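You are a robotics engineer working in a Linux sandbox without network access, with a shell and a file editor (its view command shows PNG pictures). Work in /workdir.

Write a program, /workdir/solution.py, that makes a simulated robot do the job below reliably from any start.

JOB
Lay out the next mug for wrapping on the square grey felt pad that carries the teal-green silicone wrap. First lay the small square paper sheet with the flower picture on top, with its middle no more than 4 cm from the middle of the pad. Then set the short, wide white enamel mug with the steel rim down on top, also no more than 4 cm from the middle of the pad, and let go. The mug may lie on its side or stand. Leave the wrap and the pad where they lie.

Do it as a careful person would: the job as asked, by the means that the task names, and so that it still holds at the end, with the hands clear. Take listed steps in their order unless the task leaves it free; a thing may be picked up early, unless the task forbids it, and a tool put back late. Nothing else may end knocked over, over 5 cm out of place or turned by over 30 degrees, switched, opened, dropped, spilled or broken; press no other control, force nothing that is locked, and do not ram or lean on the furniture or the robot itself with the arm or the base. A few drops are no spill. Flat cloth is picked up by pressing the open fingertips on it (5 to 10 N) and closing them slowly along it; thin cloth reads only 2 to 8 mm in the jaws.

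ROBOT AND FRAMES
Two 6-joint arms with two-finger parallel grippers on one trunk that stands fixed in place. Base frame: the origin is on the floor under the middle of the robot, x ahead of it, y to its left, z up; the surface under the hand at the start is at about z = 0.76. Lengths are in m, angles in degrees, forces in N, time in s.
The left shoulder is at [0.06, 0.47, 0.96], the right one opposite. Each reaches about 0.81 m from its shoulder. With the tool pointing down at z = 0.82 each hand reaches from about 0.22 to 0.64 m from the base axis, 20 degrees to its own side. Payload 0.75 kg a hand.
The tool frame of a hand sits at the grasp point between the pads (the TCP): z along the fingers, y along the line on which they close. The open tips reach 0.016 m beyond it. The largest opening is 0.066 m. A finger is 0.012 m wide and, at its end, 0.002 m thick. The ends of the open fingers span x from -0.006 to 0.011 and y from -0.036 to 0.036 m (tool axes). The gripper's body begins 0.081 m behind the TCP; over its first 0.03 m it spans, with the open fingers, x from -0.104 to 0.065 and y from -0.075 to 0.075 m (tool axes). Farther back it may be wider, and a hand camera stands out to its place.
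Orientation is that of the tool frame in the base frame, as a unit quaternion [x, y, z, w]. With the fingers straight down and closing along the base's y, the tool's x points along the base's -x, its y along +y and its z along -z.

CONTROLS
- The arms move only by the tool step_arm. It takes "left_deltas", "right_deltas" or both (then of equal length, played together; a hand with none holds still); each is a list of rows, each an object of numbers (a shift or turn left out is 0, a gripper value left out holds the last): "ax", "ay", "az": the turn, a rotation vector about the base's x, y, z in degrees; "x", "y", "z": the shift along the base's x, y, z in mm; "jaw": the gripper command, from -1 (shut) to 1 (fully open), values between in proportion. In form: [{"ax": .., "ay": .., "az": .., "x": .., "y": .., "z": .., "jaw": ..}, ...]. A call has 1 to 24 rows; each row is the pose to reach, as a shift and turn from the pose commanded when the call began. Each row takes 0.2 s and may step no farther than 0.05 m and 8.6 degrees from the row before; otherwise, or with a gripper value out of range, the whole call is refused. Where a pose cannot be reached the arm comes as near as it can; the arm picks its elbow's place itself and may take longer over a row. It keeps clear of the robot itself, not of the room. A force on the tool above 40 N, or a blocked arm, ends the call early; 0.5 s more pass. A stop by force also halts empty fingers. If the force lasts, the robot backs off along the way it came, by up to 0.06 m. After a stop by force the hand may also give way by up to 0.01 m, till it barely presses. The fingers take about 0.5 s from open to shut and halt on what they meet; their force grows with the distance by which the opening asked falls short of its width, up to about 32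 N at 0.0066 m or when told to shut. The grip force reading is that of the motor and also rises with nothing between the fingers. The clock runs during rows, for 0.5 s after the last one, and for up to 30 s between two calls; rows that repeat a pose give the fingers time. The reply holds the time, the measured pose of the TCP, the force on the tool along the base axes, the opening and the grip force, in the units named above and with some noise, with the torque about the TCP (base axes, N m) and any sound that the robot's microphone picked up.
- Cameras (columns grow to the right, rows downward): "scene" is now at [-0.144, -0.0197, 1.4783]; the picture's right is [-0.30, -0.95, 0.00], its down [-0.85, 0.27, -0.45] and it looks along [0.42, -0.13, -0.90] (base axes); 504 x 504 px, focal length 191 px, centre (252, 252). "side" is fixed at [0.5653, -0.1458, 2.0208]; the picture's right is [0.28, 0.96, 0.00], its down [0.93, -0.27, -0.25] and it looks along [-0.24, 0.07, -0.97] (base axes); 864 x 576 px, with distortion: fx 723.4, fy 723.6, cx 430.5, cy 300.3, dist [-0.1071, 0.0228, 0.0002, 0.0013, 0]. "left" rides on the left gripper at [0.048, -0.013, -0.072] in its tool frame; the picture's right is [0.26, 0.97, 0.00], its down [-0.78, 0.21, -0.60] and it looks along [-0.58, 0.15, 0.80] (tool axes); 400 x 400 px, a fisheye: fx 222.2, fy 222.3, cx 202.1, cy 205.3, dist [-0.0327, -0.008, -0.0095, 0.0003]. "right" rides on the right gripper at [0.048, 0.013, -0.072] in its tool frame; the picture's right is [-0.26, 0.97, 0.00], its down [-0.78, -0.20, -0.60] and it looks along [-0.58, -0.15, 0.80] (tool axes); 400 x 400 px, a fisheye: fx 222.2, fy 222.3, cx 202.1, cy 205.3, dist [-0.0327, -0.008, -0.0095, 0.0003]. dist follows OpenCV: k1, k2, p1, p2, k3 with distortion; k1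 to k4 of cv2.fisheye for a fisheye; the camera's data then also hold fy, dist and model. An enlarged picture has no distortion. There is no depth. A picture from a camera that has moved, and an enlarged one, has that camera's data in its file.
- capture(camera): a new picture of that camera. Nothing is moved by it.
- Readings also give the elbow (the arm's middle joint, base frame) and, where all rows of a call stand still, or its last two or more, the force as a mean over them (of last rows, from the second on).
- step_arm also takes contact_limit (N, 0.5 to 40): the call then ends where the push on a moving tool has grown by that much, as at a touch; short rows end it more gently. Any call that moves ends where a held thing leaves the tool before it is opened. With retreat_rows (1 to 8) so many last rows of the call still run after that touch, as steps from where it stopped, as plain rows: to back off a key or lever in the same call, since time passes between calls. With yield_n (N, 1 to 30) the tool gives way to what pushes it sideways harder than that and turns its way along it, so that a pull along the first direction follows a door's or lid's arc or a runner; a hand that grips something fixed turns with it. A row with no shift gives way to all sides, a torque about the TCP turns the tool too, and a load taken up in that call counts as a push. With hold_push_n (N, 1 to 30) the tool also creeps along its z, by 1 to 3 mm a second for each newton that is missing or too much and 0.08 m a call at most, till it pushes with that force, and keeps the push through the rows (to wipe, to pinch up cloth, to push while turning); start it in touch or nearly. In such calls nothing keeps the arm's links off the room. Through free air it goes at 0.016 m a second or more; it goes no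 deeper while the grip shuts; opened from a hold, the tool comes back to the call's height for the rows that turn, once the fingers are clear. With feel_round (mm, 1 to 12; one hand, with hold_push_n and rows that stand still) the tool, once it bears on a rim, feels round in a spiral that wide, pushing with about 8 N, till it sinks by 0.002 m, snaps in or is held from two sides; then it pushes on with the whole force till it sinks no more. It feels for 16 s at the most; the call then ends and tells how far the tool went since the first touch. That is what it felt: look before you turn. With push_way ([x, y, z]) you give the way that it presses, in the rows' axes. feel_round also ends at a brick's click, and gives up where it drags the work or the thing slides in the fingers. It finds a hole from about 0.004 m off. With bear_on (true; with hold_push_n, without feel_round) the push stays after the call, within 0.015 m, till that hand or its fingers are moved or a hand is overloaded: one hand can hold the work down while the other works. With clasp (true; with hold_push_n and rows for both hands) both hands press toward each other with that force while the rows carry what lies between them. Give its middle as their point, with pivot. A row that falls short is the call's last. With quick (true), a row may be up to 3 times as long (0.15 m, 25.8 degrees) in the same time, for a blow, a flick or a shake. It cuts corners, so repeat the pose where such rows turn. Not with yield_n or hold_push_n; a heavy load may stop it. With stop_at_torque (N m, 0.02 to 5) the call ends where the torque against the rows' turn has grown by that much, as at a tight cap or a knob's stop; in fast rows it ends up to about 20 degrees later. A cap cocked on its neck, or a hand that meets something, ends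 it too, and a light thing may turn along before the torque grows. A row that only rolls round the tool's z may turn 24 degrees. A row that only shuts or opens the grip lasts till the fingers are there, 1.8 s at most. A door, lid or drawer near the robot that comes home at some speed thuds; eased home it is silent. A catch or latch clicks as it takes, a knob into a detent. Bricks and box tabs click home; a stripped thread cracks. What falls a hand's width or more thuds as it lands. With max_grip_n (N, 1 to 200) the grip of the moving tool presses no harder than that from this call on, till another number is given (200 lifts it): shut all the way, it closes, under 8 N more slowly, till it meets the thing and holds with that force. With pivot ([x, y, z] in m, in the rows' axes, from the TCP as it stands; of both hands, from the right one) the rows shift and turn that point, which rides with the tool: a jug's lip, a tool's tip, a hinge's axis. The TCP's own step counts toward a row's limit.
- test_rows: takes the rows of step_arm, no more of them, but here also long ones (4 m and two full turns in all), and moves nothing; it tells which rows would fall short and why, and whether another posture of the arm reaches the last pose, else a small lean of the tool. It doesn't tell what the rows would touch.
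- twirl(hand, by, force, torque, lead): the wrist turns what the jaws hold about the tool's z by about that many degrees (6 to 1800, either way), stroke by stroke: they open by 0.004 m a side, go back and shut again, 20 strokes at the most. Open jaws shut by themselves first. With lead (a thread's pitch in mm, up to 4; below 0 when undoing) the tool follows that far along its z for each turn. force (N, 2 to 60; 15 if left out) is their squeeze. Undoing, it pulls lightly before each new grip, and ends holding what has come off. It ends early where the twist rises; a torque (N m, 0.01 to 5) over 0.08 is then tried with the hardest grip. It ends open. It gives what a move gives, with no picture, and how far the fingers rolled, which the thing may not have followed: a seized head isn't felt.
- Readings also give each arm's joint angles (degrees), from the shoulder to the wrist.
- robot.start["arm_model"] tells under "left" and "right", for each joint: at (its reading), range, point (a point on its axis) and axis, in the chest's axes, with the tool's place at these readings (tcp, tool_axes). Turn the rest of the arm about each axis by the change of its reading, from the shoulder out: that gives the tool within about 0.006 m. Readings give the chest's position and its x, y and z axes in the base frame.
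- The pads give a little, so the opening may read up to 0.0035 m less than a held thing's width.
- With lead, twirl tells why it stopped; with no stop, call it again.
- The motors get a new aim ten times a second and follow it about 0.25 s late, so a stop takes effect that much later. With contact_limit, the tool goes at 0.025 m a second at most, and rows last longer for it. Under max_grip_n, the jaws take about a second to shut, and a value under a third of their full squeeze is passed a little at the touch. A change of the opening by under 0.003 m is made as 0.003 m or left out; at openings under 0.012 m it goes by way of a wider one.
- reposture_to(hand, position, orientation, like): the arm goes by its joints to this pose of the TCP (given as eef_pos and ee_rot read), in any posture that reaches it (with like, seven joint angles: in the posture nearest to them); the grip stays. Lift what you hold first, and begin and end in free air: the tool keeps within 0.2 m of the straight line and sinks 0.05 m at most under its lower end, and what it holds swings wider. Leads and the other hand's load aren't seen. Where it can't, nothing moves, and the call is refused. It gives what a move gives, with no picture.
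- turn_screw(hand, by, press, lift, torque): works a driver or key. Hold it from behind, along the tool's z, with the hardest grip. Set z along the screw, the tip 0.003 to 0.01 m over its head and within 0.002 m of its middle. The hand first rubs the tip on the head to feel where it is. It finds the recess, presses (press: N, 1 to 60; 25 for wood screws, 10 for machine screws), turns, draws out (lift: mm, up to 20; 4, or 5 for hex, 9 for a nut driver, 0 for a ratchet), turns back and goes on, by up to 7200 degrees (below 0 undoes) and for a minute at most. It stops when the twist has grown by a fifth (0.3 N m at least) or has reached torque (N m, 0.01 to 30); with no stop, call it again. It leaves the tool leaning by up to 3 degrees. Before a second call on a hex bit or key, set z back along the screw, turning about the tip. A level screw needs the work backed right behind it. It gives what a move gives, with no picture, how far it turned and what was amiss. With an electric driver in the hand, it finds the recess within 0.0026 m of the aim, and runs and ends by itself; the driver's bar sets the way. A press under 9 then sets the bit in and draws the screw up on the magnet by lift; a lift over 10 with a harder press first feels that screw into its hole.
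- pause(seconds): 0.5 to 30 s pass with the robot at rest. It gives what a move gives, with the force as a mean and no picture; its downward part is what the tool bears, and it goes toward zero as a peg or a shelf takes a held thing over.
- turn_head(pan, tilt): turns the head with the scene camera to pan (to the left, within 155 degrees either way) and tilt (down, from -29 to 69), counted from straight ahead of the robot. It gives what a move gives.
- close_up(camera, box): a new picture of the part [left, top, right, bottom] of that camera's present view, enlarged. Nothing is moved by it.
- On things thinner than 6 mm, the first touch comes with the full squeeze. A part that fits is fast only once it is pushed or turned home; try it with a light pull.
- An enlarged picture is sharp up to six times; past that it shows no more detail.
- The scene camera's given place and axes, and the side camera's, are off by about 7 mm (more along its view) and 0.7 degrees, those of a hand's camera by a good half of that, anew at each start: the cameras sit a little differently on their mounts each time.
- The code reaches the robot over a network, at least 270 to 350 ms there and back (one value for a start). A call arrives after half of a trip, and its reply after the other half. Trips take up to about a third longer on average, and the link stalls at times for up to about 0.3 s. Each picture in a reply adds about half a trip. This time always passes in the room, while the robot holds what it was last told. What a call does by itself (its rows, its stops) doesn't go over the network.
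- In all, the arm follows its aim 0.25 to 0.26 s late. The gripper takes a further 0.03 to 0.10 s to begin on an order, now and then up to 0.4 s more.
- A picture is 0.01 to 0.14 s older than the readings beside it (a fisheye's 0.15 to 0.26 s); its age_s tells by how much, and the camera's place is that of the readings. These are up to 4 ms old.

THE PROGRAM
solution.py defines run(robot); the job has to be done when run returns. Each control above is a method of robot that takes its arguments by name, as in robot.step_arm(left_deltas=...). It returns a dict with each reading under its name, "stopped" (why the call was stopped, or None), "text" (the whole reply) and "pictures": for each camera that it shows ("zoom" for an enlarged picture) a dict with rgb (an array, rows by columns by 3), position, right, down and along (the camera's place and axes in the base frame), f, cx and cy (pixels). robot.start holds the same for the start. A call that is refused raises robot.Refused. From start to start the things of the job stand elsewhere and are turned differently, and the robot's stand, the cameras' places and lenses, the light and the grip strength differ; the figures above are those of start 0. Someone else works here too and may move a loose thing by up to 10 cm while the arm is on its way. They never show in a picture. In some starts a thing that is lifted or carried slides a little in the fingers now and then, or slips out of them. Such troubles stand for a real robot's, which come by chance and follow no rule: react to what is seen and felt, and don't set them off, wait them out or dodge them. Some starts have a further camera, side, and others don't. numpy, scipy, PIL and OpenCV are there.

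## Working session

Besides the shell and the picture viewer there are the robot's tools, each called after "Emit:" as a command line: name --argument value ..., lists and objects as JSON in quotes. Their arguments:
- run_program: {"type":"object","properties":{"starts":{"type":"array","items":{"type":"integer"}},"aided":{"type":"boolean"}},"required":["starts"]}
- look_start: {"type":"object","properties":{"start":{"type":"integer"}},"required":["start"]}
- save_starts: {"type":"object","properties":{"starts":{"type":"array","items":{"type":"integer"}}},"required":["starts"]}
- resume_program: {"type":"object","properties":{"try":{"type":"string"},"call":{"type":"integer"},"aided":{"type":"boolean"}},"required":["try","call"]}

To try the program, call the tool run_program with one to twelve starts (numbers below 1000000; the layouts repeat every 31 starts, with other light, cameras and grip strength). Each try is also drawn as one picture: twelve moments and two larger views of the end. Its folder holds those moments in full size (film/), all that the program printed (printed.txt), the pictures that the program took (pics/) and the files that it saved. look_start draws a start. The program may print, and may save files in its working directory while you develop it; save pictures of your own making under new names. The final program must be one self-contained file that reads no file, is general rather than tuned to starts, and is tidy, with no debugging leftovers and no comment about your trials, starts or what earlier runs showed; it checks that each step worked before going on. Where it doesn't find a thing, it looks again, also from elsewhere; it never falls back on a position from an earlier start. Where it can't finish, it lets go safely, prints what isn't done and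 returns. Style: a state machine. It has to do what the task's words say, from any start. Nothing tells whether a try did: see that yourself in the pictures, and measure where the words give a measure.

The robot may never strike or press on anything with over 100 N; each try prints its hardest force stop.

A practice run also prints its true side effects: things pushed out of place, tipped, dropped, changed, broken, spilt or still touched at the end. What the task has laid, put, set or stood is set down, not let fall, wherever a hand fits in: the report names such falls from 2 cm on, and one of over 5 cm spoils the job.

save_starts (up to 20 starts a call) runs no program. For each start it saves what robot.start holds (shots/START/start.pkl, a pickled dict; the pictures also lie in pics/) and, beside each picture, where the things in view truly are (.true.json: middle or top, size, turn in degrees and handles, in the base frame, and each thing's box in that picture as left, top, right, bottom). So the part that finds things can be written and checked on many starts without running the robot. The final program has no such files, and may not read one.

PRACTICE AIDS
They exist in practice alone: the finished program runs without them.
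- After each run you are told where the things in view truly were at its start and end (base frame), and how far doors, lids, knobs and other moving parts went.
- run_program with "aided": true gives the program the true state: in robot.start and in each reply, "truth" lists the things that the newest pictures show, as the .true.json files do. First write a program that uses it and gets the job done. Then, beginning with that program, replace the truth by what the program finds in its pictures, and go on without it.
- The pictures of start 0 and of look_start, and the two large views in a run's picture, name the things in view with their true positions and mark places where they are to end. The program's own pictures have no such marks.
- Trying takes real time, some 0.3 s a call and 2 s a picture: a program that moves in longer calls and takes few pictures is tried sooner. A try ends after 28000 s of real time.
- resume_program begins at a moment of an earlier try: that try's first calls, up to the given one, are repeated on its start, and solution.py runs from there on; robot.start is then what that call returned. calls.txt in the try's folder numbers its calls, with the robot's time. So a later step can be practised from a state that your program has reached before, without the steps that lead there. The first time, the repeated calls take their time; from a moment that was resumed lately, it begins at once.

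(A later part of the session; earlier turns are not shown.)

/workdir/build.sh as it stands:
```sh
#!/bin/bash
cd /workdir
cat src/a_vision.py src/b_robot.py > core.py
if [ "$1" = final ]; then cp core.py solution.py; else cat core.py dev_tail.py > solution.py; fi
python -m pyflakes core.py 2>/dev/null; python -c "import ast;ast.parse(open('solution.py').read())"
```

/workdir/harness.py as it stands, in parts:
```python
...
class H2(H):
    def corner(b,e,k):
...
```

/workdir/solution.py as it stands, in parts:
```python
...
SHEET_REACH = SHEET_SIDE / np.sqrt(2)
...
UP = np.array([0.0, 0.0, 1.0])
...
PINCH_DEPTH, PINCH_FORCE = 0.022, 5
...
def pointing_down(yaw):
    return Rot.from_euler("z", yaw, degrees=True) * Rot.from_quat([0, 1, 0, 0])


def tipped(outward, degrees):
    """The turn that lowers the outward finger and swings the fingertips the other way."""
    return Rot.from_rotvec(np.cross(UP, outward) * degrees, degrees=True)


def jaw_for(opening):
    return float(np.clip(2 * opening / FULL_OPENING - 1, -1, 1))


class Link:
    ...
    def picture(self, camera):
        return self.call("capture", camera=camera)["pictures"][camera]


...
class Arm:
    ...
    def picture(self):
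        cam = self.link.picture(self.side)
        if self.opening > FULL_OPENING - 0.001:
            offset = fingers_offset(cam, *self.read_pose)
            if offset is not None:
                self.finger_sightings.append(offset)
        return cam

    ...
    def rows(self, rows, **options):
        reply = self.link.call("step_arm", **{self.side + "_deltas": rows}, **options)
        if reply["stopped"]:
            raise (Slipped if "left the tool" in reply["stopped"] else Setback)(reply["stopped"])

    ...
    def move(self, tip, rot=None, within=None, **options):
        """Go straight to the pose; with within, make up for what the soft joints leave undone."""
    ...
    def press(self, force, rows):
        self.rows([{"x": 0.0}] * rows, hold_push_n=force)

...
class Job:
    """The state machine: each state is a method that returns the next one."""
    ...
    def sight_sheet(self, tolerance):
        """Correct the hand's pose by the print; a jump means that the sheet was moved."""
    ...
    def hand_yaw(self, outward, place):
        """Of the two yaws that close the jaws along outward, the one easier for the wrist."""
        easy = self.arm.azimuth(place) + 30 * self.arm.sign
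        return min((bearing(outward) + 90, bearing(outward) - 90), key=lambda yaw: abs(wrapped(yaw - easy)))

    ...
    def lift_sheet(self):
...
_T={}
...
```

Emit:
run_program --starts '[14,15,16,17,18,19,20,21]' --aided true

```text
start 14: the program ran to its end; ended at 122 s after 82 calls; force stops 0; side effects: none; picture: runs/017_start14/film.png
truly, at the start (base frame, m): coaster transfer sheet middle [0.4, 0.26, 0.761], its own corners [[0.447, 0.312, 0.762], [0.453, 0.213, 0.761], [0.353, 0.207, 0.762], [0.348, 0.307, 0.762]], 100% lying open; pressing pad middle [0.325, -0.003, 0.766], turned 8.0 degrees; enamel mug middle [0.271, -0.233, 0.799], turned -92.0 degrees; teal silicone wrap hasp middle [0.434, 0.014, 0.786], turned to 124.0 degrees (shut 0.0, open -80.0); teal silicone wrap middle [0.325, -0.003, 0.774], its own corners [[0.231, -0.078, 0.778], [0.437, -0.046, 0.778], [0.419, 0.071, 0.778], [0.213, 0.04, 0.778]], 100% lying open; teal silicone wrap latch bar middle [0.435, 0.014, 0.776], turned 9.0 degrees; teal silicone wrap hook bar middle [0.212, -0.02, 0.776], turned 9.0 degrees; tumbler lid middle [0.592, 0.138, 0.768], turned -70.0 degrees; butcher paper sheet middle [0.59, -0.166, 0.76], its own corners [[0.572, -0.017, 0.76], [0.47, -0.257, 0.761], [0.609, -0.315, 0.761], [0.71, -0.076, 0.76]], 100% lying open; button guard middle [0.77, 0.23, 0.956], slid to 0.0 (shut 0.0, open 0.022); basket release button middle [0.771, 0.231, 0.95], slid to -0.0 (shut 0.0, open 0.005); steel tumbler middle [0.739, 0.069, 0.802], turned -64.0 degrees; tumbler transfer paper middle [0.745, 0.066, 0.806], its own corners [[0.684, 0.017, 0.838], [0.7, -0.001, 0.806], [0.831, 0.072, 0.812], [0.813, 0.094, 0.839]], 30% lying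 open; air fryer timer dial middle [0.797, 0.292, 1.045], turned to 0.0 degrees (shut 0.0, open 300.0)
truly, at the end (base frame, m): coaster transfer sheet middle [0.331, 0.004, 0.775], its own corners [[0.392, 0.04, 0.776], [0.366, -0.057, 0.776], [0.269, -0.031, 0.774], [0.304, 0.052, 0.776]], 100% lying open; pressing pad middle [0.325, -0.003, 0.766], turned 8.0 degrees; enamel mug middle [0.326, 0.001, 0.813], turned -58.0 degrees; coaster blank middle [0.58, -0.57, 0.762], turned -84.0 degrees; oven glove middle [0.342, 0.821, 0.774], turned -86.0 degrees; tape drum middle [0.647, 0.65, 0.825], turned to -0.0 degrees (shut 0.0, open 360.0); narrow heat tape roll middle [0.645, 0.652, 0.824], turned 43.0 degrees; tape dispenser middle [0.634, 0.638, 0.801], turned 43.0 degrees; trivet middle [0.63, -0.42, 0.769], turned -85.0 degrees
truly, parts that move: teal silicone wrap hasp turns from 0 (shut) to -80 (open) degrees: 124 at the start, 124 to 124.1 on the way, 124.1 at the end; button guard slides from 0 (shut) to 22 (open) mm: 0 at the start, 0 to 0 on the way, 0 at the end; basket release button slides from 0 (shut) to 5 (open) mm: -0 at the start, -0 to -0 on the way, -0 at the end; air fryer timer dial turns from 0 (shut) to 300 (open) degrees: 0 at the start, 0 to 0 on the way, 0 at the end; tape drum turns from 0 (shut) to 360 (open) degrees: -0 at the start, -0 to -0 on the way, -0 at the end
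grip_mug: the mug has moved
Done.

start 15: the program ran to its end; ended at 293 s after 243 calls; force stops 0; side effects: none; picture: runs/017_start15/film.png
truly, at the start (base frame, m): coaster transfer sheet middle [0.45, 0.16, 0.761], its own corners [[0.497, 0.212, 0.762], [0.503, 0.113, 0.761], [0.403, 0.107, 0.762], [0.397, 0.207, 0.762]], 100% lying open; pressing pad middle [0.357, -0.037, 0.766], turned -90.0 degrees; enamel mug middle [0.427, -0.333, 0.799], turned -33.0 degrees; teal silicone wrap hook bar middle [0.355, 0.077, 0.776], turned -89.0 degrees; teal silicone wrap middle [0.357, -0.037, 0.774], its own corners [[0.296, 0.066, 0.778], [0.299, -0.142, 0.778], [0.418, -0.14, 0.778], [0.415, 0.068, 0.778]], 100% lying open; teal silicone wrap hasp middle [0.359, -0.147, 0.786], turned to 124.0 degrees (shut 0.0, open -80.0); teal silicone wrap latch bar middle [0.359, -0.148, 0.776], turned -89.0 degrees; butcher paper sheet middle [0.64, -0.266, 0.76], its own corners [[0.622, -0.117, 0.76], [0.52, -0.356, 0.761], [0.659, -0.415, 0.761], [0.76, -0.176, 0.76]], 100% lying open; tumbler lid middle [0.642, 0.038, 0.768], turned -70.0 degrees; trivet middle [0.68, -0.52, 0.769], turned -85.0 degrees; button guard middle [0.82, 0.13, 0.956], slid to 0.0 (shut 0.0, open 0.022); basket release button middle [0.821, 0.131, 0.95], slid to -0.0 (shut 0.0, open 0.005); steel tumbler middle [0.789, -0.031, 0.802], turned -64.0 degrees; tumbler transfer paper middle [0.795, -0.033, 0.806], its own corners [[0.734, -0.083, 0.838], [0.75, -0.101, 0.806], [0.881, -0.028, 0.812], [0.863, -0.006, 0.839]], 30% lying open
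truly, at the end (base frame, m): coaster transfer sheet middle [0.357, -0.021, 0.776], its own corners [[0.411, 0.023, 0.785], [0.4, -0.076, 0.776], [0.301, -0.063, 0.783], [0.328, 0.017, 0.774]], 98% lying open; pressing pad middle [0.355, -0.034, 0.766], turned -90.0 degrees; enamel mug middle [0.36, -0.028, 0.815], turned -38.0 degrees; oven glove middle [0.392, 0.721, 0.774], turned -86.0 degrees; narrow heat tape roll middle [0.695, 0.553, 0.824], turned 43.0 degrees; tape drum middle [0.697, 0.55, 0.825], turned to -0.0 degrees (shut 0.0, open 360.0); tape dispenser middle [0.684, 0.538, 0.801], turned 43.0 degrees; coaster blank middle [0.63, -0.67, 0.762], turned -84.0 degrees; trivet middle [0.68, -0.52, 0.769], turned -85.0 degrees; teal silicone wrap hasp middle [0.355, -0.14, 0.786], turned to 124.1 degrees (shut 0.0, open -80.0); teal silicone wrap latch bar middle [0.355, -0.141, 0.776], turned -89.0 degrees
truly, parts that move: teal silicone wrap hasp turns from 0 (shut) to -80 (open) degrees: 124 at the start, 124 to 124.1 on the way, 124.1 at the end; button guard slides from 0 (shut) to 22 (open) mm: 0 at the start, 0 to 0 on the way, 0 at the end; basket release button slides from 0 (shut) to 5 (open) mm: -0 at the start, -0 to -0 on the way, -0 at the end; tape drum turns from 0 (shut) to 360 (open) degrees: -0 at the start, -0 to -0 on the way, -0 at the end; air fryer drawer slides from 0 (shut) to 235 (open) mm: 0 at the start, 0 to 0 on the way, 0 at the end; air fryer timer dial turns from 0 (shut) to 300 (open) degrees: 0 at the start, 0 to 0 on the way, 0 at the end
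pinch_sheet: stopped in row 1 (left hand): the held thing left the tool; the commanded pose is now the measured one
survey: the sheet is not to be seen face up
survey: the sheet is not to be seen face up
survey: the sheet is not to be seen face up
survey: the sheet is not to be seen face up
survey: the sheet is not to be seen face up
survey: the sheet is not to be seen face up
Not done: the sheet is not seen within 4 cm of the pad's middle; the mug is not seen standing within 4 cm of the pad's middle

start 16: the program ran to its end; ended at 139 s after 92 calls; force stops 0; side effects: none; picture: runs/017_start16/film.png
truly, at the start (base frame, m): coaster transfer sheet middle [0.4, 0.21, 0.761], its own corners [[0.447, 0.262, 0.762], [0.453, 0.163, 0.761], [0.353, 0.157, 0.762], [0.347, 0.257, 0.762]], 100% lying open; pressing pad middle [0.365, -0.028, 0.766], turned -98.0 degrees; enamel mug middle [0.309, -0.388, 0.799], turned -77.0 degrees; teal silicone wrap hook bar middle [0.379, 0.086, 0.776], turned -97.0 degrees; teal silicone wrap middle [0.365, -0.028, 0.774], its own corners [[0.318, 0.082, 0.778], [0.293, -0.124, 0.778], [0.412, -0.138, 0.778], [0.436, 0.068, 0.778]], 100% lying open; teal silicone wrap hasp middle [0.352, -0.138, 0.786], turned to 124.0 degrees (shut 0.0, open -80.0); teal silicone wrap latch bar middle [0.352, -0.138, 0.776], turned -97.0 degrees; tumbler lid middle [0.592, 0.088, 0.768], turned -70.0 degrees; button guard middle [0.77, 0.18, 0.956], slid to 0.0 (shut 0.0, open 0.022); basket release button middle [0.771, 0.181, 0.95], slid to -0.0 (shut 0.0, open 0.005); steel tumbler middle [0.739, 0.019, 0.802], turned -64.0 degrees; tumbler transfer paper middle [0.745, 0.017, 0.806], its own corners [[0.684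, -0.033, 0.838], [0.7, -0.051, 0.806], [0.831, 0.022, 0.812], [0.813, 0.044, 0.839]], 30% lying open; butcher paper sheet middle [0.59, -0.216, 0.76], its own corners [[0.572, -0.067, 0.76], [0.47, -0.306, 0.761], [0.609, -0.365, 0.761], [0.71, -0.126, 0.76]], 100% lying open; air fryer timer dial middle [0.797, 0.242, 1.045], turned to 0.0 degrees (shut 0.0, open 300.0); air fryer drawer middle [0.803, 0.256, 0.864], slid to 0.0 (shut 0.0, open 0.235)
truly, at the end (base frame, m): coaster transfer sheet middle [0.344, -0.03, 0.776], its own corners [[0.409, -0.002, 0.776], [0.371, -0.094, 0.776], [0.28, -0.057, 0.782], [0.326, 0.014, 0.776]], 98% lying open; pressing pad middle [0.365, -0.028, 0.766], turned -98.0 degrees; enamel mug middle [0.352, -0.039, 0.813], turned -71.0 degrees; oven glove middle [0.342, 0.771, 0.774], turned -86.0 degrees; coaster blank middle [0.58, -0.62, 0.762], turned -84.0 degrees; narrow heat tape roll middle [0.645, 0.603, 0.824], turned 43.0 degrees; tape drum middle [0.647, 0.6, 0.825], turned to -0.0 degrees (shut 0.0, open 360.0); trivet middle [0.63, -0.47, 0.769], turned -85.0 degrees; tape dispenser middle [0.634, 0.588, 0.801], turned 43.0 degrees
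truly, parts that move: teal silicone wrap hasp turns from 0 (shut) to -80 (open) degrees: 124 at the start, 124 to 124.1 on the way, 124.1 at the end; button guard slides from 0 (shut) to 22 (open) mm: 0 at the start, 0 to 0 on the way, 0 at the end; basket release button slides from 0 (shut) to 5 (open) mm: -0 at the start, -0 to -0 on the way, -0 at the end; air fryer timer dial turns from 0 (shut) to 300 (open) degrees: 0 at the start, 0 to 0 on the way, 0 at the end; air fryer drawer slides from 0 (shut) to 235 (open) mm: 0 at the start, 0 to 0 on the way, 0 at the end; tape drum turns from 0 (shut) to 360 (open) degrees: -0 at the start, -0 to -0 on the way, -0 at the end
pinch_sheet: stopped in row 1 (left hand): the held thing left the tool; the commanded pose is now the measured one
Done.

start 17: the program ran to its end; ended at 138 s after 93 calls; force stops 0; side effects: none; picture: runs/017_start17/film.png
truly, at the start (base frame, m): coaster transfer sheet middle [0.4, 0.26, 0.761], its own corners [[0.447, 0.312, 0.762], [0.453, 0.213, 0.761], [0.353, 0.207, 0.762], [0.348, 0.307, 0.762]], 100% lying open; pressing pad middle [0.369, 0.031, 0.766], turned -100.0 degrees; enamel mug middle [0.252, -0.227, 0.799], turned 152.0 degrees; teal silicone wrap hook bar middle [0.387, 0.144, 0.776], turned -99.0 degrees; teal silicone wrap hasp middle [0.352, -0.078, 0.786], turned to 124.0 degrees (shut 0.0, open -80.0); teal silicone wrap latch bar middle [0.352, -0.079, 0.776], turned -99.0 degrees; teal silicone wrap middle [0.369, 0.031, 0.774], its own corners [[0.326, 0.143, 0.778], [0.294, -0.063, 0.778], [0.412, -0.081, 0.778], [0.444, 0.124, 0.778]], 100% lying open; tumbler lid middle [0.592, 0.138, 0.768], turned -70.0 degrees; butcher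 paper sheet middle [0.59, -0.166, 0.76], its own corners [[0.572, -0.017, 0.76], [0.47, -0.257, 0.761], [0.609, -0.315, 0.761], [0.71, -0.076, 0.76]], 100% lying open; button guard middle [0.77, 0.23, 0.956], slid to 0.0 (shut 0.0, open 0.022); basket release button middle [0.771, 0.231, 0.95], slid to -0.0 (shut 0.0, open 0.005); air fryer timer dial middle [0.797, 0.292, 1.045], turned to 0.0 degrees (shut 0.0, open 300.0)
truly, at the end (base frame, m): coaster transfer sheet middle [0.36, 0.036, 0.775], its own corners [[0.418, 0.076, 0.776], [0.4, -0.022, 0.775], [0.302, -0.003, 0.777], [0.334, 0.078, 0.782]], 100% lying open; pressing pad middle [0.369, 0.031, 0.766], turned -100.0 degrees; enamel mug middle [0.356, 0.04, 0.813], turned 147.0 degrees; coaster blank middle [0.58, -0.57, 0.762], turned -84.0 degrees; oven glove middle [0.342, 0.821, 0.774], turned -86.0 degrees; tape drum middle [0.647, 0.65, 0.825], turned to -0.0 degrees (shut 0.0, open 360.0); narrow heat tape roll middle [0.645, 0.652, 0.824], turned 43.0 degrees; tape dispenser middle [0.634, 0.638, 0.801], turned 43.0 degrees; trivet middle [0.63, -0.42, 0.769], turned -85.0 degrees
truly, parts that move: teal silicone wrap hasp turns from 0 (shut) to -80 (open) degrees: 124 at the start, 124 to 124.1 on the way, 124.1 at the end; button guard slides from 0 (shut) to 22 (open) mm: 0 at the start, 0 to 0 on the way, 0 at the end; basket release button slides from 0 (shut) to 5 (open) mm: -0 at the start, -0 to -0 on the way, -0 at the end; air fryer timer dial turns from 0 (shut) to 300 (open) degrees: 0 at the start, 0 to 0 on the way, 0 at the end; tape drum turns from 0 (shut) to 360 (open) degrees: -0 at the start, -0 to -0 on the way, -0 at the end
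pinch_sheet: stopped in row 1 (left hand): the held thing left the tool; the commanded pose is now the measured one
Done.

start 18: the program ran to its end; ended at 105 s after 73 calls; force stops 0; side effects: none; picture: runs/017_start18/film.png
truly, at the start (base frame, m): coaster transfer sheet middle [0.4, 0.16, 0.761], its own corners [[0.447, 0.212, 0.762], [0.453, 0.113, 0.761], [0.353, 0.107, 0.762], [0.347, 0.207, 0.762]], 100% lying open; pressing pad middle [0.309, -0.033, 0.766], turned -87.0 degrees; enamel mug middle [0.347, -0.335, 0.799], turned -48.0 degrees; teal silicone wrap hook bar middle [0.302, 0.081, 0.776], turned -86.0 degrees; trivet middle [0.63, -0.52, 0.769], turned -85.0 degrees; teal silicone wrap middle [0.309, -0.033, 0.774], its own corners [[0.243, 0.067, 0.778], [0.256, -0.141, 0.778], [0.375, -0.133, 0.778], [0.362, 0.075, 0.778]], 100% lying open; coaster blank middle [0.58, -0.67, 0.762], turned -84.0 degrees; butcher paper sheet middle [0.59, -0.266, 0.76], its own corners [[0.572, -0.117, 0.76], [0.47, -0.356, 0.761], [0.609, -0.415, 0.761], [0.71, -0.176, 0.76]], 100% lying open; teal silicone wrap hasp middle [0.316, -0.143, 0.786], turned to 124.1 degrees (shut 0.0, open -80.0); teal silicone wrap latch bar middle [0.316, -0.144, 0.776], turned -86.0 degrees; tumbler lid middle [0.592, 0.038, 0.768], turned -70.0 degrees; coaster blank middle [0.705, -0.674, 0.762], turned -95.0 degrees; blank mug middle [0.842, -0.508, 0.808], turned -115.0 degrees; lint roller middle [0.65, -0.805, 0.786], turned 3.0 degrees; button guard middle [0.77, 0.13, 0.956], slid to 0.0 (shut 0.0, open 0.022); basket release button middle [0.771, 0.131, 0.95], slid to -0.0 (shut 0.0, open 0.005)
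truly, at the end (base frame, m): coaster transfer sheet middle [0.3, -0.035, 0.775], its own corners [[0.364, -0.007, 0.776], [0.327, -0.1, 0.775], [0.235, -0.063, 0.778], [0.279, 0.016, 0.779]], 100% lying open; pressing pad middle [0.309, -0.033, 0.766], turned -87.0 degrees; enamel mug middle [0.312, -0.047, 0.813], turned -54.0 degrees; oven glove middle [0.342, 0.721, 0.774], turned -86.0 degrees; narrow heat tape roll middle [0.645, 0.553, 0.824], turned 43.0 degrees; tape drum middle [0.647, 0.55, 0.825], turned to -0.0 degrees (shut 0.0, open 360.0); tape dispenser middle [0.634, 0.538, 0.801], turned 43.0 degrees; trivet middle [0.63, -0.52, 0.769], turned -85.0 degrees; coaster blank middle [0.58, -0.67, 0.762], turned -84.0 degrees; teal silicone wrap hasp middle [0.316, -0.143, 0.786], turned to 124.1 degrees (shut 0.0, open -80.0)
truly, parts that move: teal silicone wrap hasp turns from 0 (shut) to -80 (open) degrees: 124.1 at the start, 124.1 to 124.1 on the way, 124.1 at the end; button guard slides from 0 (shut) to 22 (open) mm: 0 at the start, 0 to 0 on the way, 0 at the end; basket release button slides from 0 (shut) to 5 (open) mm: -0 at the start, -0 to -0 on the way, -0 at the end; tape drum turns from 0 (shut) to 360 (open) degrees: -0 at the start, -0 to -0 on the way, -0 at the end
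Done.

start 19: the program ran to its end; ended at 133 s after 93 calls; force stops 0; side effects: none; picture: runs/017_start19/film.png
truly, at the start (base frame, m): coaster transfer sheet middle [0.45, 0.21, 0.761], its own corners [[0.497, 0.262, 0.762], [0.503, 0.163, 0.761], [0.403, 0.157, 0.762], [0.398, 0.257, 0.762]], 100% lying open; pressing pad middle [0.438, -0.029, 0.766], turned 177.0 degrees; enamel mug middle [0.41, -0.363, 0.799], turned -13.0 degrees; teal silicone wrap hasp middle [0.328, -0.025, 0.786], turned to 124.0 degrees (shut 0.0, open -80.0); teal silicone wrap latch bar middle [0.327, -0.025, 0.776], turned 178.0 degrees; teal silicone wrap middle [0.438, -0.029, 0.774], its own corners [[0.544, 0.027, 0.778], [0.336, 0.034, 0.778], [0.332, -0.085, 0.778], [0.54, -0.092, 0.778]], 100% lying open; butcher paper sheet middle [0.64, -0.216, 0.76], its own corners [[0.622, -0.067, 0.76], [0.52, -0.307, 0.761], [0.658, -0.365, 0.761], [0.76, -0.126, 0.76]], 100% lying open; teal silicone wrap hook bar middle [0.552, -0.033, 0.776], turned 178.0 degrees; tumbler lid middle [0.642, 0.088, 0.768], turned -70.0 degrees; trivet middle [0.68, -0.47, 0.769], turned -85.0 degrees; seam tape middle [0.775, -0.036, 0.806], turned -55.0 degrees
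truly, at the end (base frame, m): coaster transfer sheet middle [0.435, -0.027, 0.775], its own corners [[0.495, 0.01, 0.776], [0.47, -0.087, 0.777], [0.374, -0.062, 0.781], [0.411, 0.016, 0.775]], 100% lying open; pressing pad middle [0.435, -0.025, 0.766], turned 177.0 degrees; enamel mug middle [0.448, -0.014, 0.813], turned -9.0 degrees; oven glove middle [0.392, 0.771, 0.774], turned -86.0 degrees; coaster blank middle [0.63, -0.62, 0.762], turned -84.0 degrees; trivet middle [0.68, -0.47, 0.769], turned -85.0 degrees; narrow heat tape roll middle [0.695, 0.602, 0.824], turned 43.0 degrees; tape drum middle [0.697, 0.6, 0.825], turned to -0.0 degrees (shut 0.0, open 360.0); tape dispenser middle [0.684, 0.588, 0.801], turned 43.0 degrees
truly, parts that move: teal silicone wrap hasp turns from 0 (shut) to -80 (open) degrees: 124 at the start, 124 to 124.1 on the way, 124.1 at the end; tape drum turns from 0 (shut) to 360 (open) degrees: -0 at the start, -0 to -0 on the way, -0 at the end; basket release button slides from 0 (shut) to 5 (open) mm: -0 at the start, -0 to -0 on the way, -0 at the end; button guard slides from 0 (shut) to 22 (open) mm: 0 at the start, 0 to 0 on the way, 0 at the end; air fryer drawer slides from 0 (shut) to 235 (open) mm: 0 at the start, 0 to 0 on the way, 0 at the end; air fryer timer dial turns from 0 (shut) to 300 (open) degrees: 0 at the start, 0 to 0 on the way, 0 at the end
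pinch_sheet: stopped in row 1 (left hand): the held thing left the tool; the commanded pose is now the measured one
Done.

start 20: the program ran to its end; ended at 268 s after 190 calls; force stops 0; side effects: none; picture: runs/017_start20/film.png
truly, at the start (base frame, m): coaster transfer sheet middle [0.45, 0.16, 0.761], its own corners [[0.497, 0.212, 0.762], [0.503, 0.113, 0.761], [0.403, 0.107, 0.762], [0.398, 0.207, 0.762]], 100% lying open; pressing pad middle [0.354, -0.068, 0.766], turned -4.0 degrees; enamel mug middle [0.393, -0.412, 0.799], turned -54.0 degrees; teal silicone wrap middle [0.354, -0.068, 0.774], its own corners [[0.247, -0.122, 0.778], [0.454, -0.133, 0.778], [0.461, -0.015, 0.778], [0.254, -0.003, 0.778]], 100% lying open; teal silicone wrap hasp middle [0.464, -0.074, 0.786], turned to 124.0 degrees (shut 0.0, open -80.0); teal silicone wrap hook bar middle [0.24, -0.062, 0.776], turned -3.0 degrees; teal silicone wrap latch bar middle [0.465, -0.074, 0.776], turned -3.0 degrees; tumbler lid middle [0.642, 0.038, 0.768], turned -70.0 degrees; butcher paper sheet middle [0.64, -0.266, 0.76], its own corners [[0.622, -0.117, 0.76], [0.52, -0.357, 0.761], [0.658, -0.415, 0.761], [0.76, -0.176, 0.76]], 100% lying open
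truly, at the end (base frame, m): coaster transfer sheet middle [0.346, -0.05, 0.776], its own corners [[0.409, -0.033, 0.784], [0.36, -0.118, 0.777], [0.284, -0.062, 0.782], [0.338, -0.005, 0.776]], 98% lying open; pressing pad middle [0.346, -0.053, 0.766], turned -4.0 degrees; enamel mug middle [0.343, -0.048, 0.814], turned -58.0 degrees; oven glove middle [0.392, 0.721, 0.774], turned -86.0 degrees; narrow heat tape roll middle [0.695, 0.552, 0.824], turned 43.0 degrees; tape drum middle [0.697, 0.55, 0.825], turned to -0.0 degrees (shut 0.0, open 360.0); coaster blank middle [0.63, -0.67, 0.762], turned -84.0 degrees; trivet middle [0.68, -0.52, 0.769], turned -85.0 degrees; tape dispenser middle [0.684, 0.538, 0.801], turned 43.0 degrees
truly, parts that move: teal silicone wrap hasp turns from 0 (shut) to -80 (open) degrees: 124 at the start, 124 to 124.2 on the way, 124.2 at the end; tape drum turns from 0 (shut) to 360 (open) degrees: -0 at the start, -0 to -0 on the way, -0 at the end; basket release button slides from 0 (shut) to 5 (open) mm: -0 at the start, -0 to -0 on the way, -0 at the end; button guard slides from 0 (shut) to 22 (open) mm: 0 at the start, 0 to 0 on the way, 0 at the end; air fryer drawer slides from 0 (shut) to 235 (open) mm: 0 at the start, 0 to 0 on the way, 0 at the end; air fryer timer dial turns from 0 (shut) to 300 (open) degrees: 0 at the start, 0 to 0 on the way, 0 at the end; air fryer temperature dial turns from 0 (shut) to 240 (open) degrees: 0 at the start, 0 to 0 on the way, 0 at the end
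pinch_sheet: stopped in row 1 (left hand): the held thing left the tool; the commanded pose is now the measured one
pinch_sheet: stopped in row 1 (left hand): the held thing left the tool; the commanded pose is now the measured one
lift_sheet: the sheet has stayed down
lift_sheet: the sheet has stayed down
lift_sheet: the sheet has stayed down
Done.

start 21: the program ran to its end; ended at 254 s after 174 calls; force stops 0; side effects: none; picture: runs/017_start21/film.png
truly, at the start (base frame, m): coaster transfer sheet middle [0.45, 0.21, 0.761], its own corners [[0.497, 0.262, 0.762], [0.503, 0.163, 0.761], [0.403, 0.157, 0.762], [0.397, 0.257, 0.762]], 100% lying open; pressing pad middle [0.408, -0.035, 0.766], turned 153.0 degrees; enamel mug middle [0.4, -0.305, 0.799], turned 128.0 degrees; teal silicone wrap hasp middle [0.309, 0.014, 0.786], turned to 124.0 degrees (shut 0.0, open -80.0); teal silicone wrap latch bar middle [0.309, 0.014, 0.776], turned 154.0 degrees; teal silicone wrap middle [0.408, -0.035, 0.774], its own corners [[0.527, -0.028, 0.778], [0.341, 0.065, 0.778], [0.288, -0.042, 0.778], [0.475, -0.134, 0.778]], 100% lying open; teal silicone wrap hook bar middle [0.511, -0.086, 0.776], turned 154.0 degrees; tumbler lid middle [0.642, 0.088, 0.768], turned -70.0 degrees; button guard middle [0.82, 0.18, 0.956], slid to 0.0 (shut 0.0, open 0.022); basket release button middle [0.821, 0.181, 0.95], slid to -0.0 (shut 0.0, open 0.005); butcher paper sheet middle [0.64, -0.216, 0.76], its own corners [[0.622, -0.067, 0.76], [0.52, -0.306, 0.761], [0.659, -0.365, 0.761], [0.76, -0.126, 0.76]], 100% lying open; steel tumbler middle [0.789, 0.019, 0.802], turned -64.0 degrees
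truly, at the end (base frame, m): coaster transfer sheet middle [0.406, -0.019, 0.776], its own corners [[0.456, 0.03, 0.779], [0.453, -0.07, 0.775], [0.359, -0.062, 0.779], [0.38, 0.013, 0.786]], 95% lying open; pressing pad middle [0.406, -0.032, 0.766], turned 153.0 degrees; enamel mug middle [0.402, -0.018, 0.813], turned 131.0 degrees; oven glove middle [0.392, 0.771, 0.774], turned -86.0 degrees; coaster blank middle [0.63, -0.62, 0.762], turned -84.0 degrees; narrow heat tape roll middle [0.695, 0.603, 0.824], turned 43.0 degrees; tape drum middle [0.697, 0.6, 0.825], turned to -0.0 degrees (shut 0.0, open 360.0); trivet middle [0.68, -0.47, 0.769], turned -85.0 degrees; tape dispenser middle [0.684, 0.588, 0.801], turned 43.0 degrees
truly, parts that move: teal silicone wrap hasp turns from 0 (shut) to -80 (open) degrees: 124 at the start, 124 to 124.1 on the way, 124.1 at the end; button guard slides from 0 (shut) to 22 (open) mm: 0 at the start, 0 to 0 on the way, 0 at the end; basket release button slides from 0 (shut) to 5 (open) mm: -0 at the start, -0 to -0 on the way, -0 at the end; tape drum turns from 0 (shut) to 360 (open) degrees: -0 at the start, -0 to -0 on the way, -0 at the end; air fryer drawer slides from 0 (shut) to 235 (open) mm: 0 at the start, 0 to 0 on the way, 0 at the end; air fryer timer dial turns from 0 (shut) to 300 (open) degrees: 0 at the start, 0 to 0 on the way, 0 at the end; air fryer temperature dial turns from 0 (shut) to 240 (open) degrees: 0 at the start, 0 to 0 on the way, 0 at the end
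pinch_sheet: stopped in row 1 (left hand): the held thing left the tool; the commanded pose is now the measured one
pinch_sheet: stopped in row 1 (left hand): the held thing left the tool; the commanded pose is now the measured one
lift_sheet: stopped in row 5 (left hand): the held thing left the tool; the commanded pose is now the measured one
lift_sheet: the sheet has stayed down
grip_mug: the mug has moved
Done.
```

```bash
cd /workdir && cat > pin.sh <<'E'
for r in "$@"; do echo "== $r"; grep -E "hold_push_n': 5|sight_sheet|lift_sheet|lay_sheet" $r/log.txt | awk '/hold_push/ && /jaw/{ if(prev!=""){print ""; print prev; prev=""}; for(i=1;i<=NF;i++) if($i=="op") printf " %s:%s/%s%s", $1,$(i+1),$(i+2),(/stopped/?" STOP":""); next} /sight_sheet/{match($0,/corner.*/); prev=substr($0,RSTART); next} /lift_sheet|lay_sheet/{printf " | %s", substr($0,1,40)}'; echo; done
E
bash pin.sh runs/017_*
```

```text
== runs/017_start14

corner 0.0249 lat 0.0009 roll 1.8
 20:0.0268/5.3 21:0.0198/0.1 22:0.0145/0.0 23:0.0125/0.0 24:0.004/0.1 25:0.0015/24.0 | * pinch_sheet -> lift_sheet 51.8s  | * lift_sheet -> lay_sheet 17.3s  | * lay_sheet -> survey 58.5s 
== runs/017_start15

corner 0.0250 lat 0.0010 roll 1.9
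 20:0.0241/4.1 21:0.0202/0.1 STOP
corner 0.0297 lat 0.0003 roll 1.9
 38:0.0304/0.1 39:0.0243/0.1 40:0.0175/0.1 41:0.0097/1.1 42:0.0055/0.2 43:0.0016/32.5 | * pinch_sheet -> lift_sheet 60.7s  | * lift_sheet -> lay_sheet 23.2s  | * lay_sheet -> survey 94.0s 
== runs/017_start16

corner 0.0213 lat -0.0006 roll 1.4
 20:0.0248/0.4 21:0.0199/0.0 22:0.0157/0.0 23:0.0098/1.5 STOP
corner 0.0292 lat 0.0004 roll 1.7
 40:0.0301/0.8 41:0.0241/0.0 42:0.0178/0.0 43:0.0101/1.5 44:0.0046/0.1 45:0.0014/33.2 | * pinch_sheet -> lift_sheet 60.8s  | * lift_sheet -> lay_sheet 20.2s  | * lay_sheet -> survey 52.4s 
== runs/017_start17

corner 0.0232 lat 0.0003 roll 1.9
 20:0.0244/0.0 21:0.0186/0.1 22:0.0154/0.0 23:0.0122/2.6 STOP
corner 0.0303 lat -0.0009 roll 2.0
 40:0.032/5.4 41:0.0237/0.1 42:0.0177/0.3 43:0.0122/0.0 44:0.0067/0.0 45:0.0014/33.1 | * pinch_sheet -> lift_sheet 54.0s  | * lift_sheet -> lay_sheet 17.3s  | * lay_sheet -> survey 52.7s 
== runs/017_start18

corner 0.0252 lat -0.0004 roll 2.1
 20:0.0266/4.5 21:0.0202/0.2 22:0.015/0.0 23:0.0083/2.7 24:0.0058/2.4 25:0.0016/26.5 | * pinch_sheet -> lift_sheet 56.7s  | * lift_sheet -> lay_sheet 21.4s  | * lay_sheet -> survey 53.5s 
== runs/017_start19

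corner 0.0222 lat 0.0018 roll 1.8
 20:0.0249/0.1 21:0.02/0.4 22:0.015/0.0 23:0.0102/0.0 STOP
corner 0.0254 lat 0.0038 roll 2.0
 40:0.0298/0.0 41:0.0236/0.1 42:0.0175/0.2 43:0.0108/1.6 44:0.0061/0.1 45:0.0015/32.8 | * pinch_sheet -> lift_sheet 64.3s  | * lift_sheet -> lay_sheet 16.5s  | * lay_sheet -> survey 62.1s 
== runs/017_start20

corner 0.0216 lat 0.0014 roll 1.9
 20:0.0248/0.4 21:0.0199/0.0 22:0.0151/0.3 23:0.0124/0.1 24:0.005/0.1 STOP
corner 0.0281 lat 0.0023 roll 1.8
 41:0.0304/0.8 42:0.0248/0.6 43:0.0178/0.4 44:0.012/0.2 45:0.0065/0.0 STOP
corner 0.0238 lat 0.0039 roll 2.4
 62:0.0248/0.3 63:0.0201/0.5 64:0.0159/0.1 65:0.0095/0.7 66:0.0053/0.5 67:0.0/14.1 | * pinch_sheet -> lift_sheet 47.2s  | !! lift_sheet the sheet has stayed down
corner 0.0292 lat -0.0021 roll 1.3
 86:0.0307/1.8 87:0.025/2.2 88:0.0181/0.1 89:0.0122/0.5 90:0.0058/0.0 91:0.0/15.6 | * pinch_sheet -> lift_sheet 48.9s  | !! lift_sheet the sheet has stayed down
corner 0.0193 lat -0.0047 roll -4.0
 111:0.025/0.9 112:0.0206/0.8 113:0.0153/1.5 114:0.0085/0.0 115:0.0033/0.1 116:0.0/16.0 | * pinch_sheet -> lift_sheet 43.6s  | !! lift_sheet the sheet has stayed down
corner 0.0303 lat 0.0023 roll -1.8
 137:0.0267/2.1 138:0.0187/0.1 139:0.0127/0.0 140:0.0067/2.7 141:0.0016/18.0 | * pinch_sheet -> lift_sheet 44.7s  | * lift_sheet -> lay_sheet 17.3s  | * lay_sheet -> survey 61.8s 
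== runs/017_start21

corner 0.0224 lat 0.0011 roll 1.4
 20:0.0259/1.1 21:0.0187/0.2 22:0.0151/0.0 23:0.0121/2.1 STOP
corner 0.0302 lat 0.0008 roll 2.1
 40:0.0316/4.3 41:0.026/3.3 42:0.0177/0.1 43:0.012/0.1 44:0.0064/0.1 STOP
corner 0.0208 lat -0.0001 roll 0.3
 61:0.0254/0.1 62:0.0203/0.0 63:0.0137/1.6 64:0.0102/2.2 65:0.0055/2.5 66:0.0/15.0 | * pinch_sheet -> lift_sheet 59.3s  | !! lift_sheet stopped in row 5 (left han
corner 0.0205 lat -0.0033 roll 2.6
 84:0.0245/0.1 85:0.0206/0.6 86:0.0147/0.7 87:0.0099/1.7 88:0.0054/0.2 89:0.0/14.5 | * pinch_sheet -> lift_sheet 52.7s  | !! lift_sheet the sheet has stayed down
corner 0.0316 lat 0.0013 roll -2.5
 110:0.0254/1.1 111:0.0198/1.0 112:0.0132/0.8 113:0.0066/0.1 114:0.0016/21.4 | * pinch_sheet -> lift_sheet 41.5s  | * lift_sheet -> lay_sheet 16.0s  | * lay_sheet -> survey 52.0s 
```

```bash
cd /workdir && cut -c1-330 runs/003_start0/printed.txt | grep -E "^\{|pinch|lift|open" ; for r in 15 16 17 19 20 21; do echo "== $r"; grep -E "STOP|stopped in row|close_up scene" runs/017_start$r/log.txt | awk '/stopped/{print substr($0,1,130); f=1; next} f{print substr($0,1,80); f=0}'; done
```

```text
left_opening: 0.066
right_opening: 0.066
left_opening: 0.0656
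right_opening: 0.066
pinch t 22.6 p [0.4055, 0.2057, 0.778] rv [-1.1 -1.4  0. ] F [-0.8, 1.9, 12.6] T [0.13, 0.06, -0.05] op 0.0016 32.2 stop None
left_opening: 0.0016
right_opening: 0.066
{'name': 'coaster transfer sheet', 'centre': [0.404, 0.22, 0.774], 'corners': [[0.431, 0.208, 0.768], [0.429, 0.277, 0.773], [0.361, 0.25, 0.797], [0.389, 0.172, 0.76]], 'top_z': 0.803, 'own_corners': [[0.429, 0.277, 0.773], [0.421, 0.189, 0.803], [0.389, 0.172, 0.76], [0.361, 0.25, 0.797]], 'lies_open': 0.55}
lift t 26.5 p [0.3968, 0.2123, 0.8325] rv [0.8 1.3 0.1] F [-1.1, 1.1, -9.4] T [-0.2, -0.36, -0.02] op 0.0016 32.0 stop None
{'name': 'coaster transfer sheet', 'centre': [0.396, 0.228, 0.825], 'corners': [[0.422, 0.211, 0.83], [0.425, 0.284, 0.818], [0.352, 0.264, 0.843], [0.373, 0.178, 0.811]], 'top_z': 0.857, 'own_corners': [[0.425, 0.284, 0.818], [0.415, 0.199, 0.857], [0.373, 0.178, 0.811], [0.352, 0.264, 0.843]], 'lies_open': 0.62}
{'name': 'coaster transfer sheet', 'centre': [0.35, 0.001, 0.85], 'corners': [[0.378, -0.013, 0.846], [0.379, 0.058, 0.843], [0.306, 0.037, 0.866], [0.329, -0.049, 0.836]], 'top_z': 0.883, 'own_corners': [[0.379, 0.058, 0.843], [0.368, -0.027, 0.883], [0.329, -0.049, 0.836], [0.306, 0.037, 0.866]], 'lies_open': 0.61}
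{'name': 'coaster transfer sheet', 'centre': [0.349, 0.002, 0.849], 'corners': [[0.377, -0.012, 0.844], [0.378, 0.059, 0.842], [0.305, 0.038, 0.866], [0.328, -0.048, 0.835]], 'top_z': 0.882, 'own_corners': [[0.378, 0.059, 0.842], [0.368, -0.026, 0.882], [0.328, -0.048, 0.835], [0.305, 0.038, 0.866]], 'lies_open': 0.61}
open t 40.3 p [0.3504, -0.0137, 0.8677] rv [0.7 0.1 0. ] F [-11.5, 18.4, -1.8] T [-0.13, -0.17, -0.01] op 0.066 0.1 stop None
{'name': 'coaster transfer sheet', 'centre': [0.35, 0.006, 0.787], 'corners': [[0.377, -0.02, 0.821], [0.382, 0.061, 0.777], [0.305, 0.044, 0.798], [0.327, -0.044, 0.791]], 'top_z': 0.821, 'own_corners': [[0.382, 0.061, 0.777], [0.377, -0.02, 0.821], [0.327, -0.044, 0.791], [0.305, 0.044, 0.798]], 'lies_open': 0.66}
{'name': 'coaster transfer sheet', 'centre': [0.35, 0.006, 0.787], 'corners': [[0.377, -0.02, 0.821], [0.382, 0.061, 0.777], [0.305, 0.044, 0.798], [0.327, -0.044, 0.791]], 'top_z': 0.821, 'own_corners': [[0.382, 0.061, 0.777], [0.377, -0.02, 0.821], [0.327, -0.044, 0.791], [0.305, 0.044, 0.798]], 'lies_open': 0.66}
== 15
  21 t27.8 left n1 {'jaw': -0.4} {'hold_push_n': 5} -> [0.4074, 0.2004, 0.7775] F [3.9, -3.5, 1.6] op 0.0202 0.1 stopped in row 1 
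!! pinch_sheet stopped in row 1 (left hand): the held thing left the tool; the commanded pose is now the measured one
  25 t34.3 close_up scene S [0.445, 0.165, 0.761] [1, 0, 0, -1] 1.0 M [0.427, -0
== 16
  23 t32.8 left n1 {'jaw': -0.7} {'hold_push_n': 5} -> [0.3609, 0.2632, 0.7772] F [1.6, -1.3, 2.6] op 0.0098 1.5 stopped in row 1 
!! pinch_sheet stopped in row 1 (left hand): the held thing left the tool; the commanded pose is now the measured one
  27 t39.2 close_up scene S [0.397, 0.218, 0.761] [1, 0, 1, 0] 1.0 M [0.309, -0.
== 17
  23 t31.6 left n1 {'jaw': -0.7} {'hold_push_n': 5} -> [0.3603, 0.3071, 0.776] F [1.0, -0.7, -1.7] op 0.0122 2.6 stopped in row 1 
!! pinch_sheet stopped in row 1 (left hand): the held thing left the tool; the commanded pose is now the measured one
  27 t37.9 close_up scene S [0.396, 0.267, 0.761] [1, 0, 1, 3] 1.0 M [0.252, -0.
== 19
  23 t31.2 left n1 {'jaw': -0.7} {'hold_push_n': 5} -> [0.4061, 0.2531, 0.7773] F [0.2, -0.4, 1.2] op 0.0102 0.0 stopped in row 1 
!! pinch_sheet stopped in row 1 (left hand): the held thing left the tool; the commanded pose is now the measured one
  27 t37.5 close_up scene S [0.443, 0.216, 0.761] [1, 0, 1, 2] 1.0 M [0.41, -0.3
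== 20
  24 t32.8 left n1 {'jaw': -0.8} {'hold_push_n': 5} -> [0.4068, 0.1962, 0.7777] F [2.4, -4.1, 3.1] op 0.005 0.1 stopped in row 1 (
!! pinch_sheet stopped in row 1 (left hand): the held thing left the tool; the commanded pose is now the measured one
  28 t39.3 close_up scene S [0.443, 0.169, 0.761] [1, 0, 1, 3] 1.0 M [0.393, -0.
  45 t61.5 left n1 {'jaw': -0.8} {'hold_push_n': 5} -> [0.3991, 0.2009, 0.7777] F [-0.1, 0.0, 0.8] op 0.0065 0.0 stopped in row 1 
!! pinch_sheet stopped in row 1 (left hand): the held thing left the tool; the commanded pose is now the measured one
  49 t67.9 close_up scene S [0.431, 0.175, 0.762] [7, 0, 6, 5] 1.0 M [0.393, -0.
== 21
  23 t31.4 left n1 {'jaw': -0.7} {'hold_push_n': 5} -> [0.4096, 0.2551, 0.7762] F [0.9, 1.3, -2.0] op 0.0121 2.1 stopped in row 1 
!! pinch_sheet stopped in row 1 (left hand): the held thing left the tool; the commanded pose is now the measured one
  27 t37.8 close_up scene S [0.444, 0.217, 0.761] [2, 0, 1, 3] 1.0 M [0.4, -0.30
  44 t60.3 left n1 {'jaw': -0.8} {'hold_push_n': 5} -> [0.4081, 0.2578, 0.7762] F [-2.4, 1.8, 1.9] op 0.0064 0.1 stopped in row 1 
!! pinch_sheet stopped in row 1 (left hand): the held thing left the tool; the commanded pose is now the measured one
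  48 t66.7 close_up scene S [0.472, 0.197, 0.763] [7, 0, 6, 9] 1.0 M [0.4, -0.30
  67 t98.2 left n5 {'z': 50.0}  -> [0.4307, 0.1479, 0.7994] F [1.8, -1.9, 0.4] op 0.0 15.3 stopped in row 5 (left hand): the held 
!! lift_sheet stopped in row 5 (left hand): the held thing left the tool; the commanded pose is now the measured one
  71 t105.1 close_up scene S [0.473, 0.193, 0.763] [7, 0, 8, 9] 0.99 M [0.4, -0.
```

View /workdir/runs/003_start0/film.png

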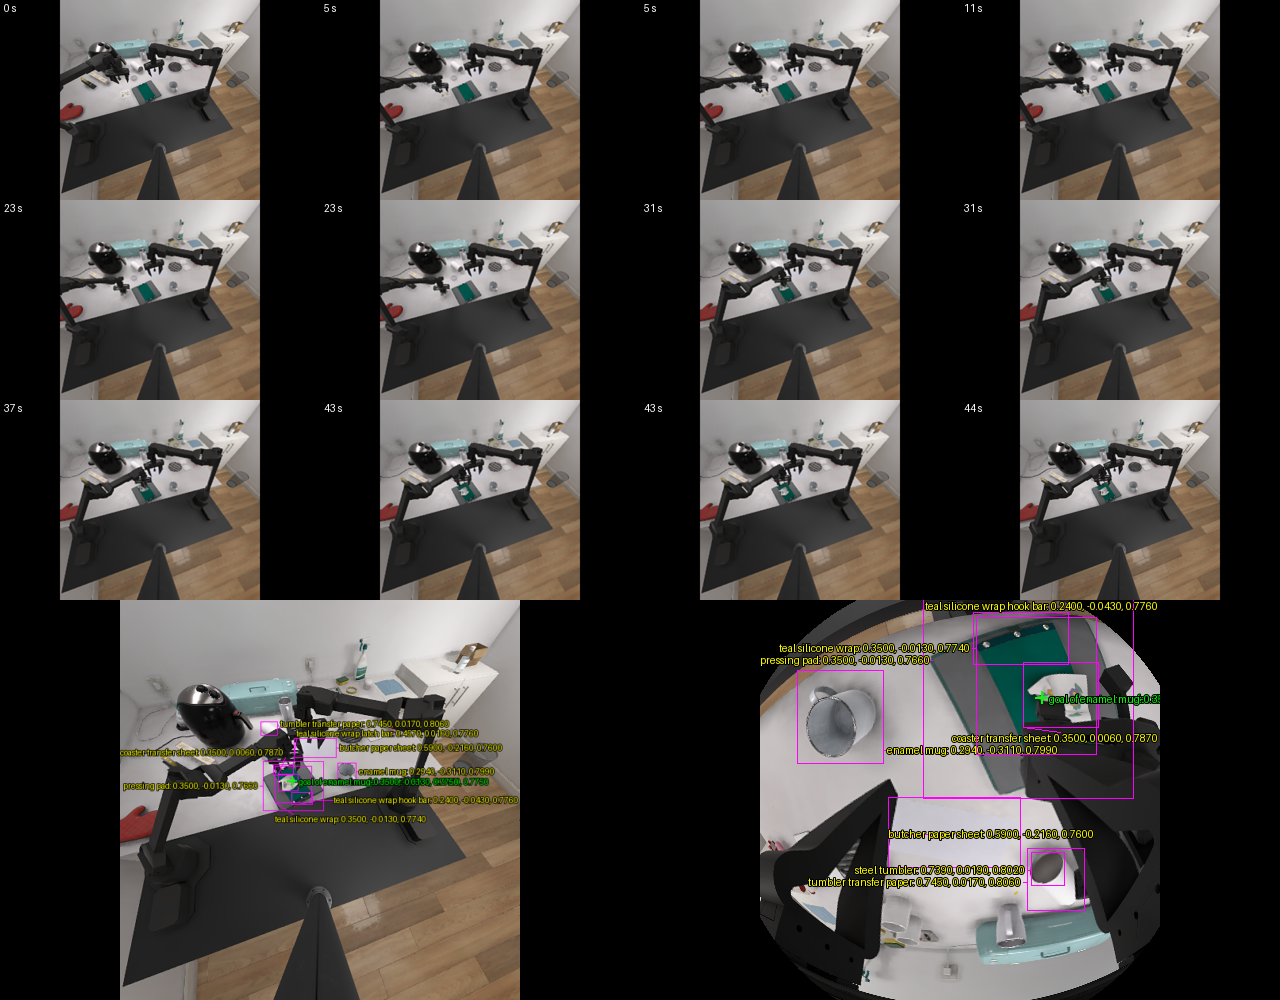

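```bash
cd /workdir && cat > dev_pinch.py <<'E'

# ---- EXPERIMENT: ways of closing
import os as _os
def _claim(name,L):
    for i,e in enumerate(L):
        try: _os.mkdir(f'/workdir/claims/{name}_{i}'); print('EXP',e); return e
        except FileExistsError: pass
def _sheet(tag):
    s=_T['coaster transfer sheet']; print(tag,s['centre'],s['lies_open'],[round(q[2]*1000)-761 for q in s['own_corners']])
def pinch_sheet(self):
    way,depth=_claim(NAME,VAR)
    arm = self.arm
    self.depth = depth
    span = self.depth + 0.008
    spot = self.sheet.mid + self.outward * (SHEET_REACH - self.depth + span / 2)
    rot = tipped(self.outward, 1.5) * pointing_down(self.hand_yaw(self.outward, self.sheet.mid))
    arm.move(spot + 0.025 * UP, rot)
    self.sight_sheet(0.015)
    arm.move(spot + 0.008 * UP, rot, opening=span)
    self.sight_sheet(0.01)
    arm.move(spot + 0.002 * UP, rot, step=0.003)
    arm.press(PINCH_FORCE, 8)
    self.sight_sheet(0.01)
    d=SHEET_REACH-(arm.tip-self.sheet.mid)@self.outward+arm.opening/2
    log=[]
    def go(ws,**o):
        try: arm.rows([{'jaw':jaw_for(w)} for w in ws],**o); st=''
        except Slipped: st='STOP'
        R=self.link.readings; log.append(f"{R['left_opening']}/{R['left_finger_force']}/Fz{R['left_ft_force'][2]}{st}"); return st
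    if way=='fast': st=go([0],hold_push_n=5)
    if way=='fastfree': st=go([0])
    if way=='free': st=go(np.linspace(span,0.005,7)[1:]); st=go([0]) or st
    if st: go([0],hold_push_n=5)
    arm.picture()
    print(f'd {d:.4f}',*log); _sheet('shut')
    try: self.lift_sheet(); print('HELD',arm.opening,self.link.readings['left_finger_force'])
    except Setback as e: print('LOST',e)
    arm.picture(); _sheet('lift'); self.undone=[]
Job.pinch_sheet=pinch_sheet
E
./build.sh; (echo 'NAME="p1";VAR=[("fast",.022),("free",.022),("fastfree",.022)]*4'; cat dev_pinch.py) >> solution.py
```

```text
(no output)
```

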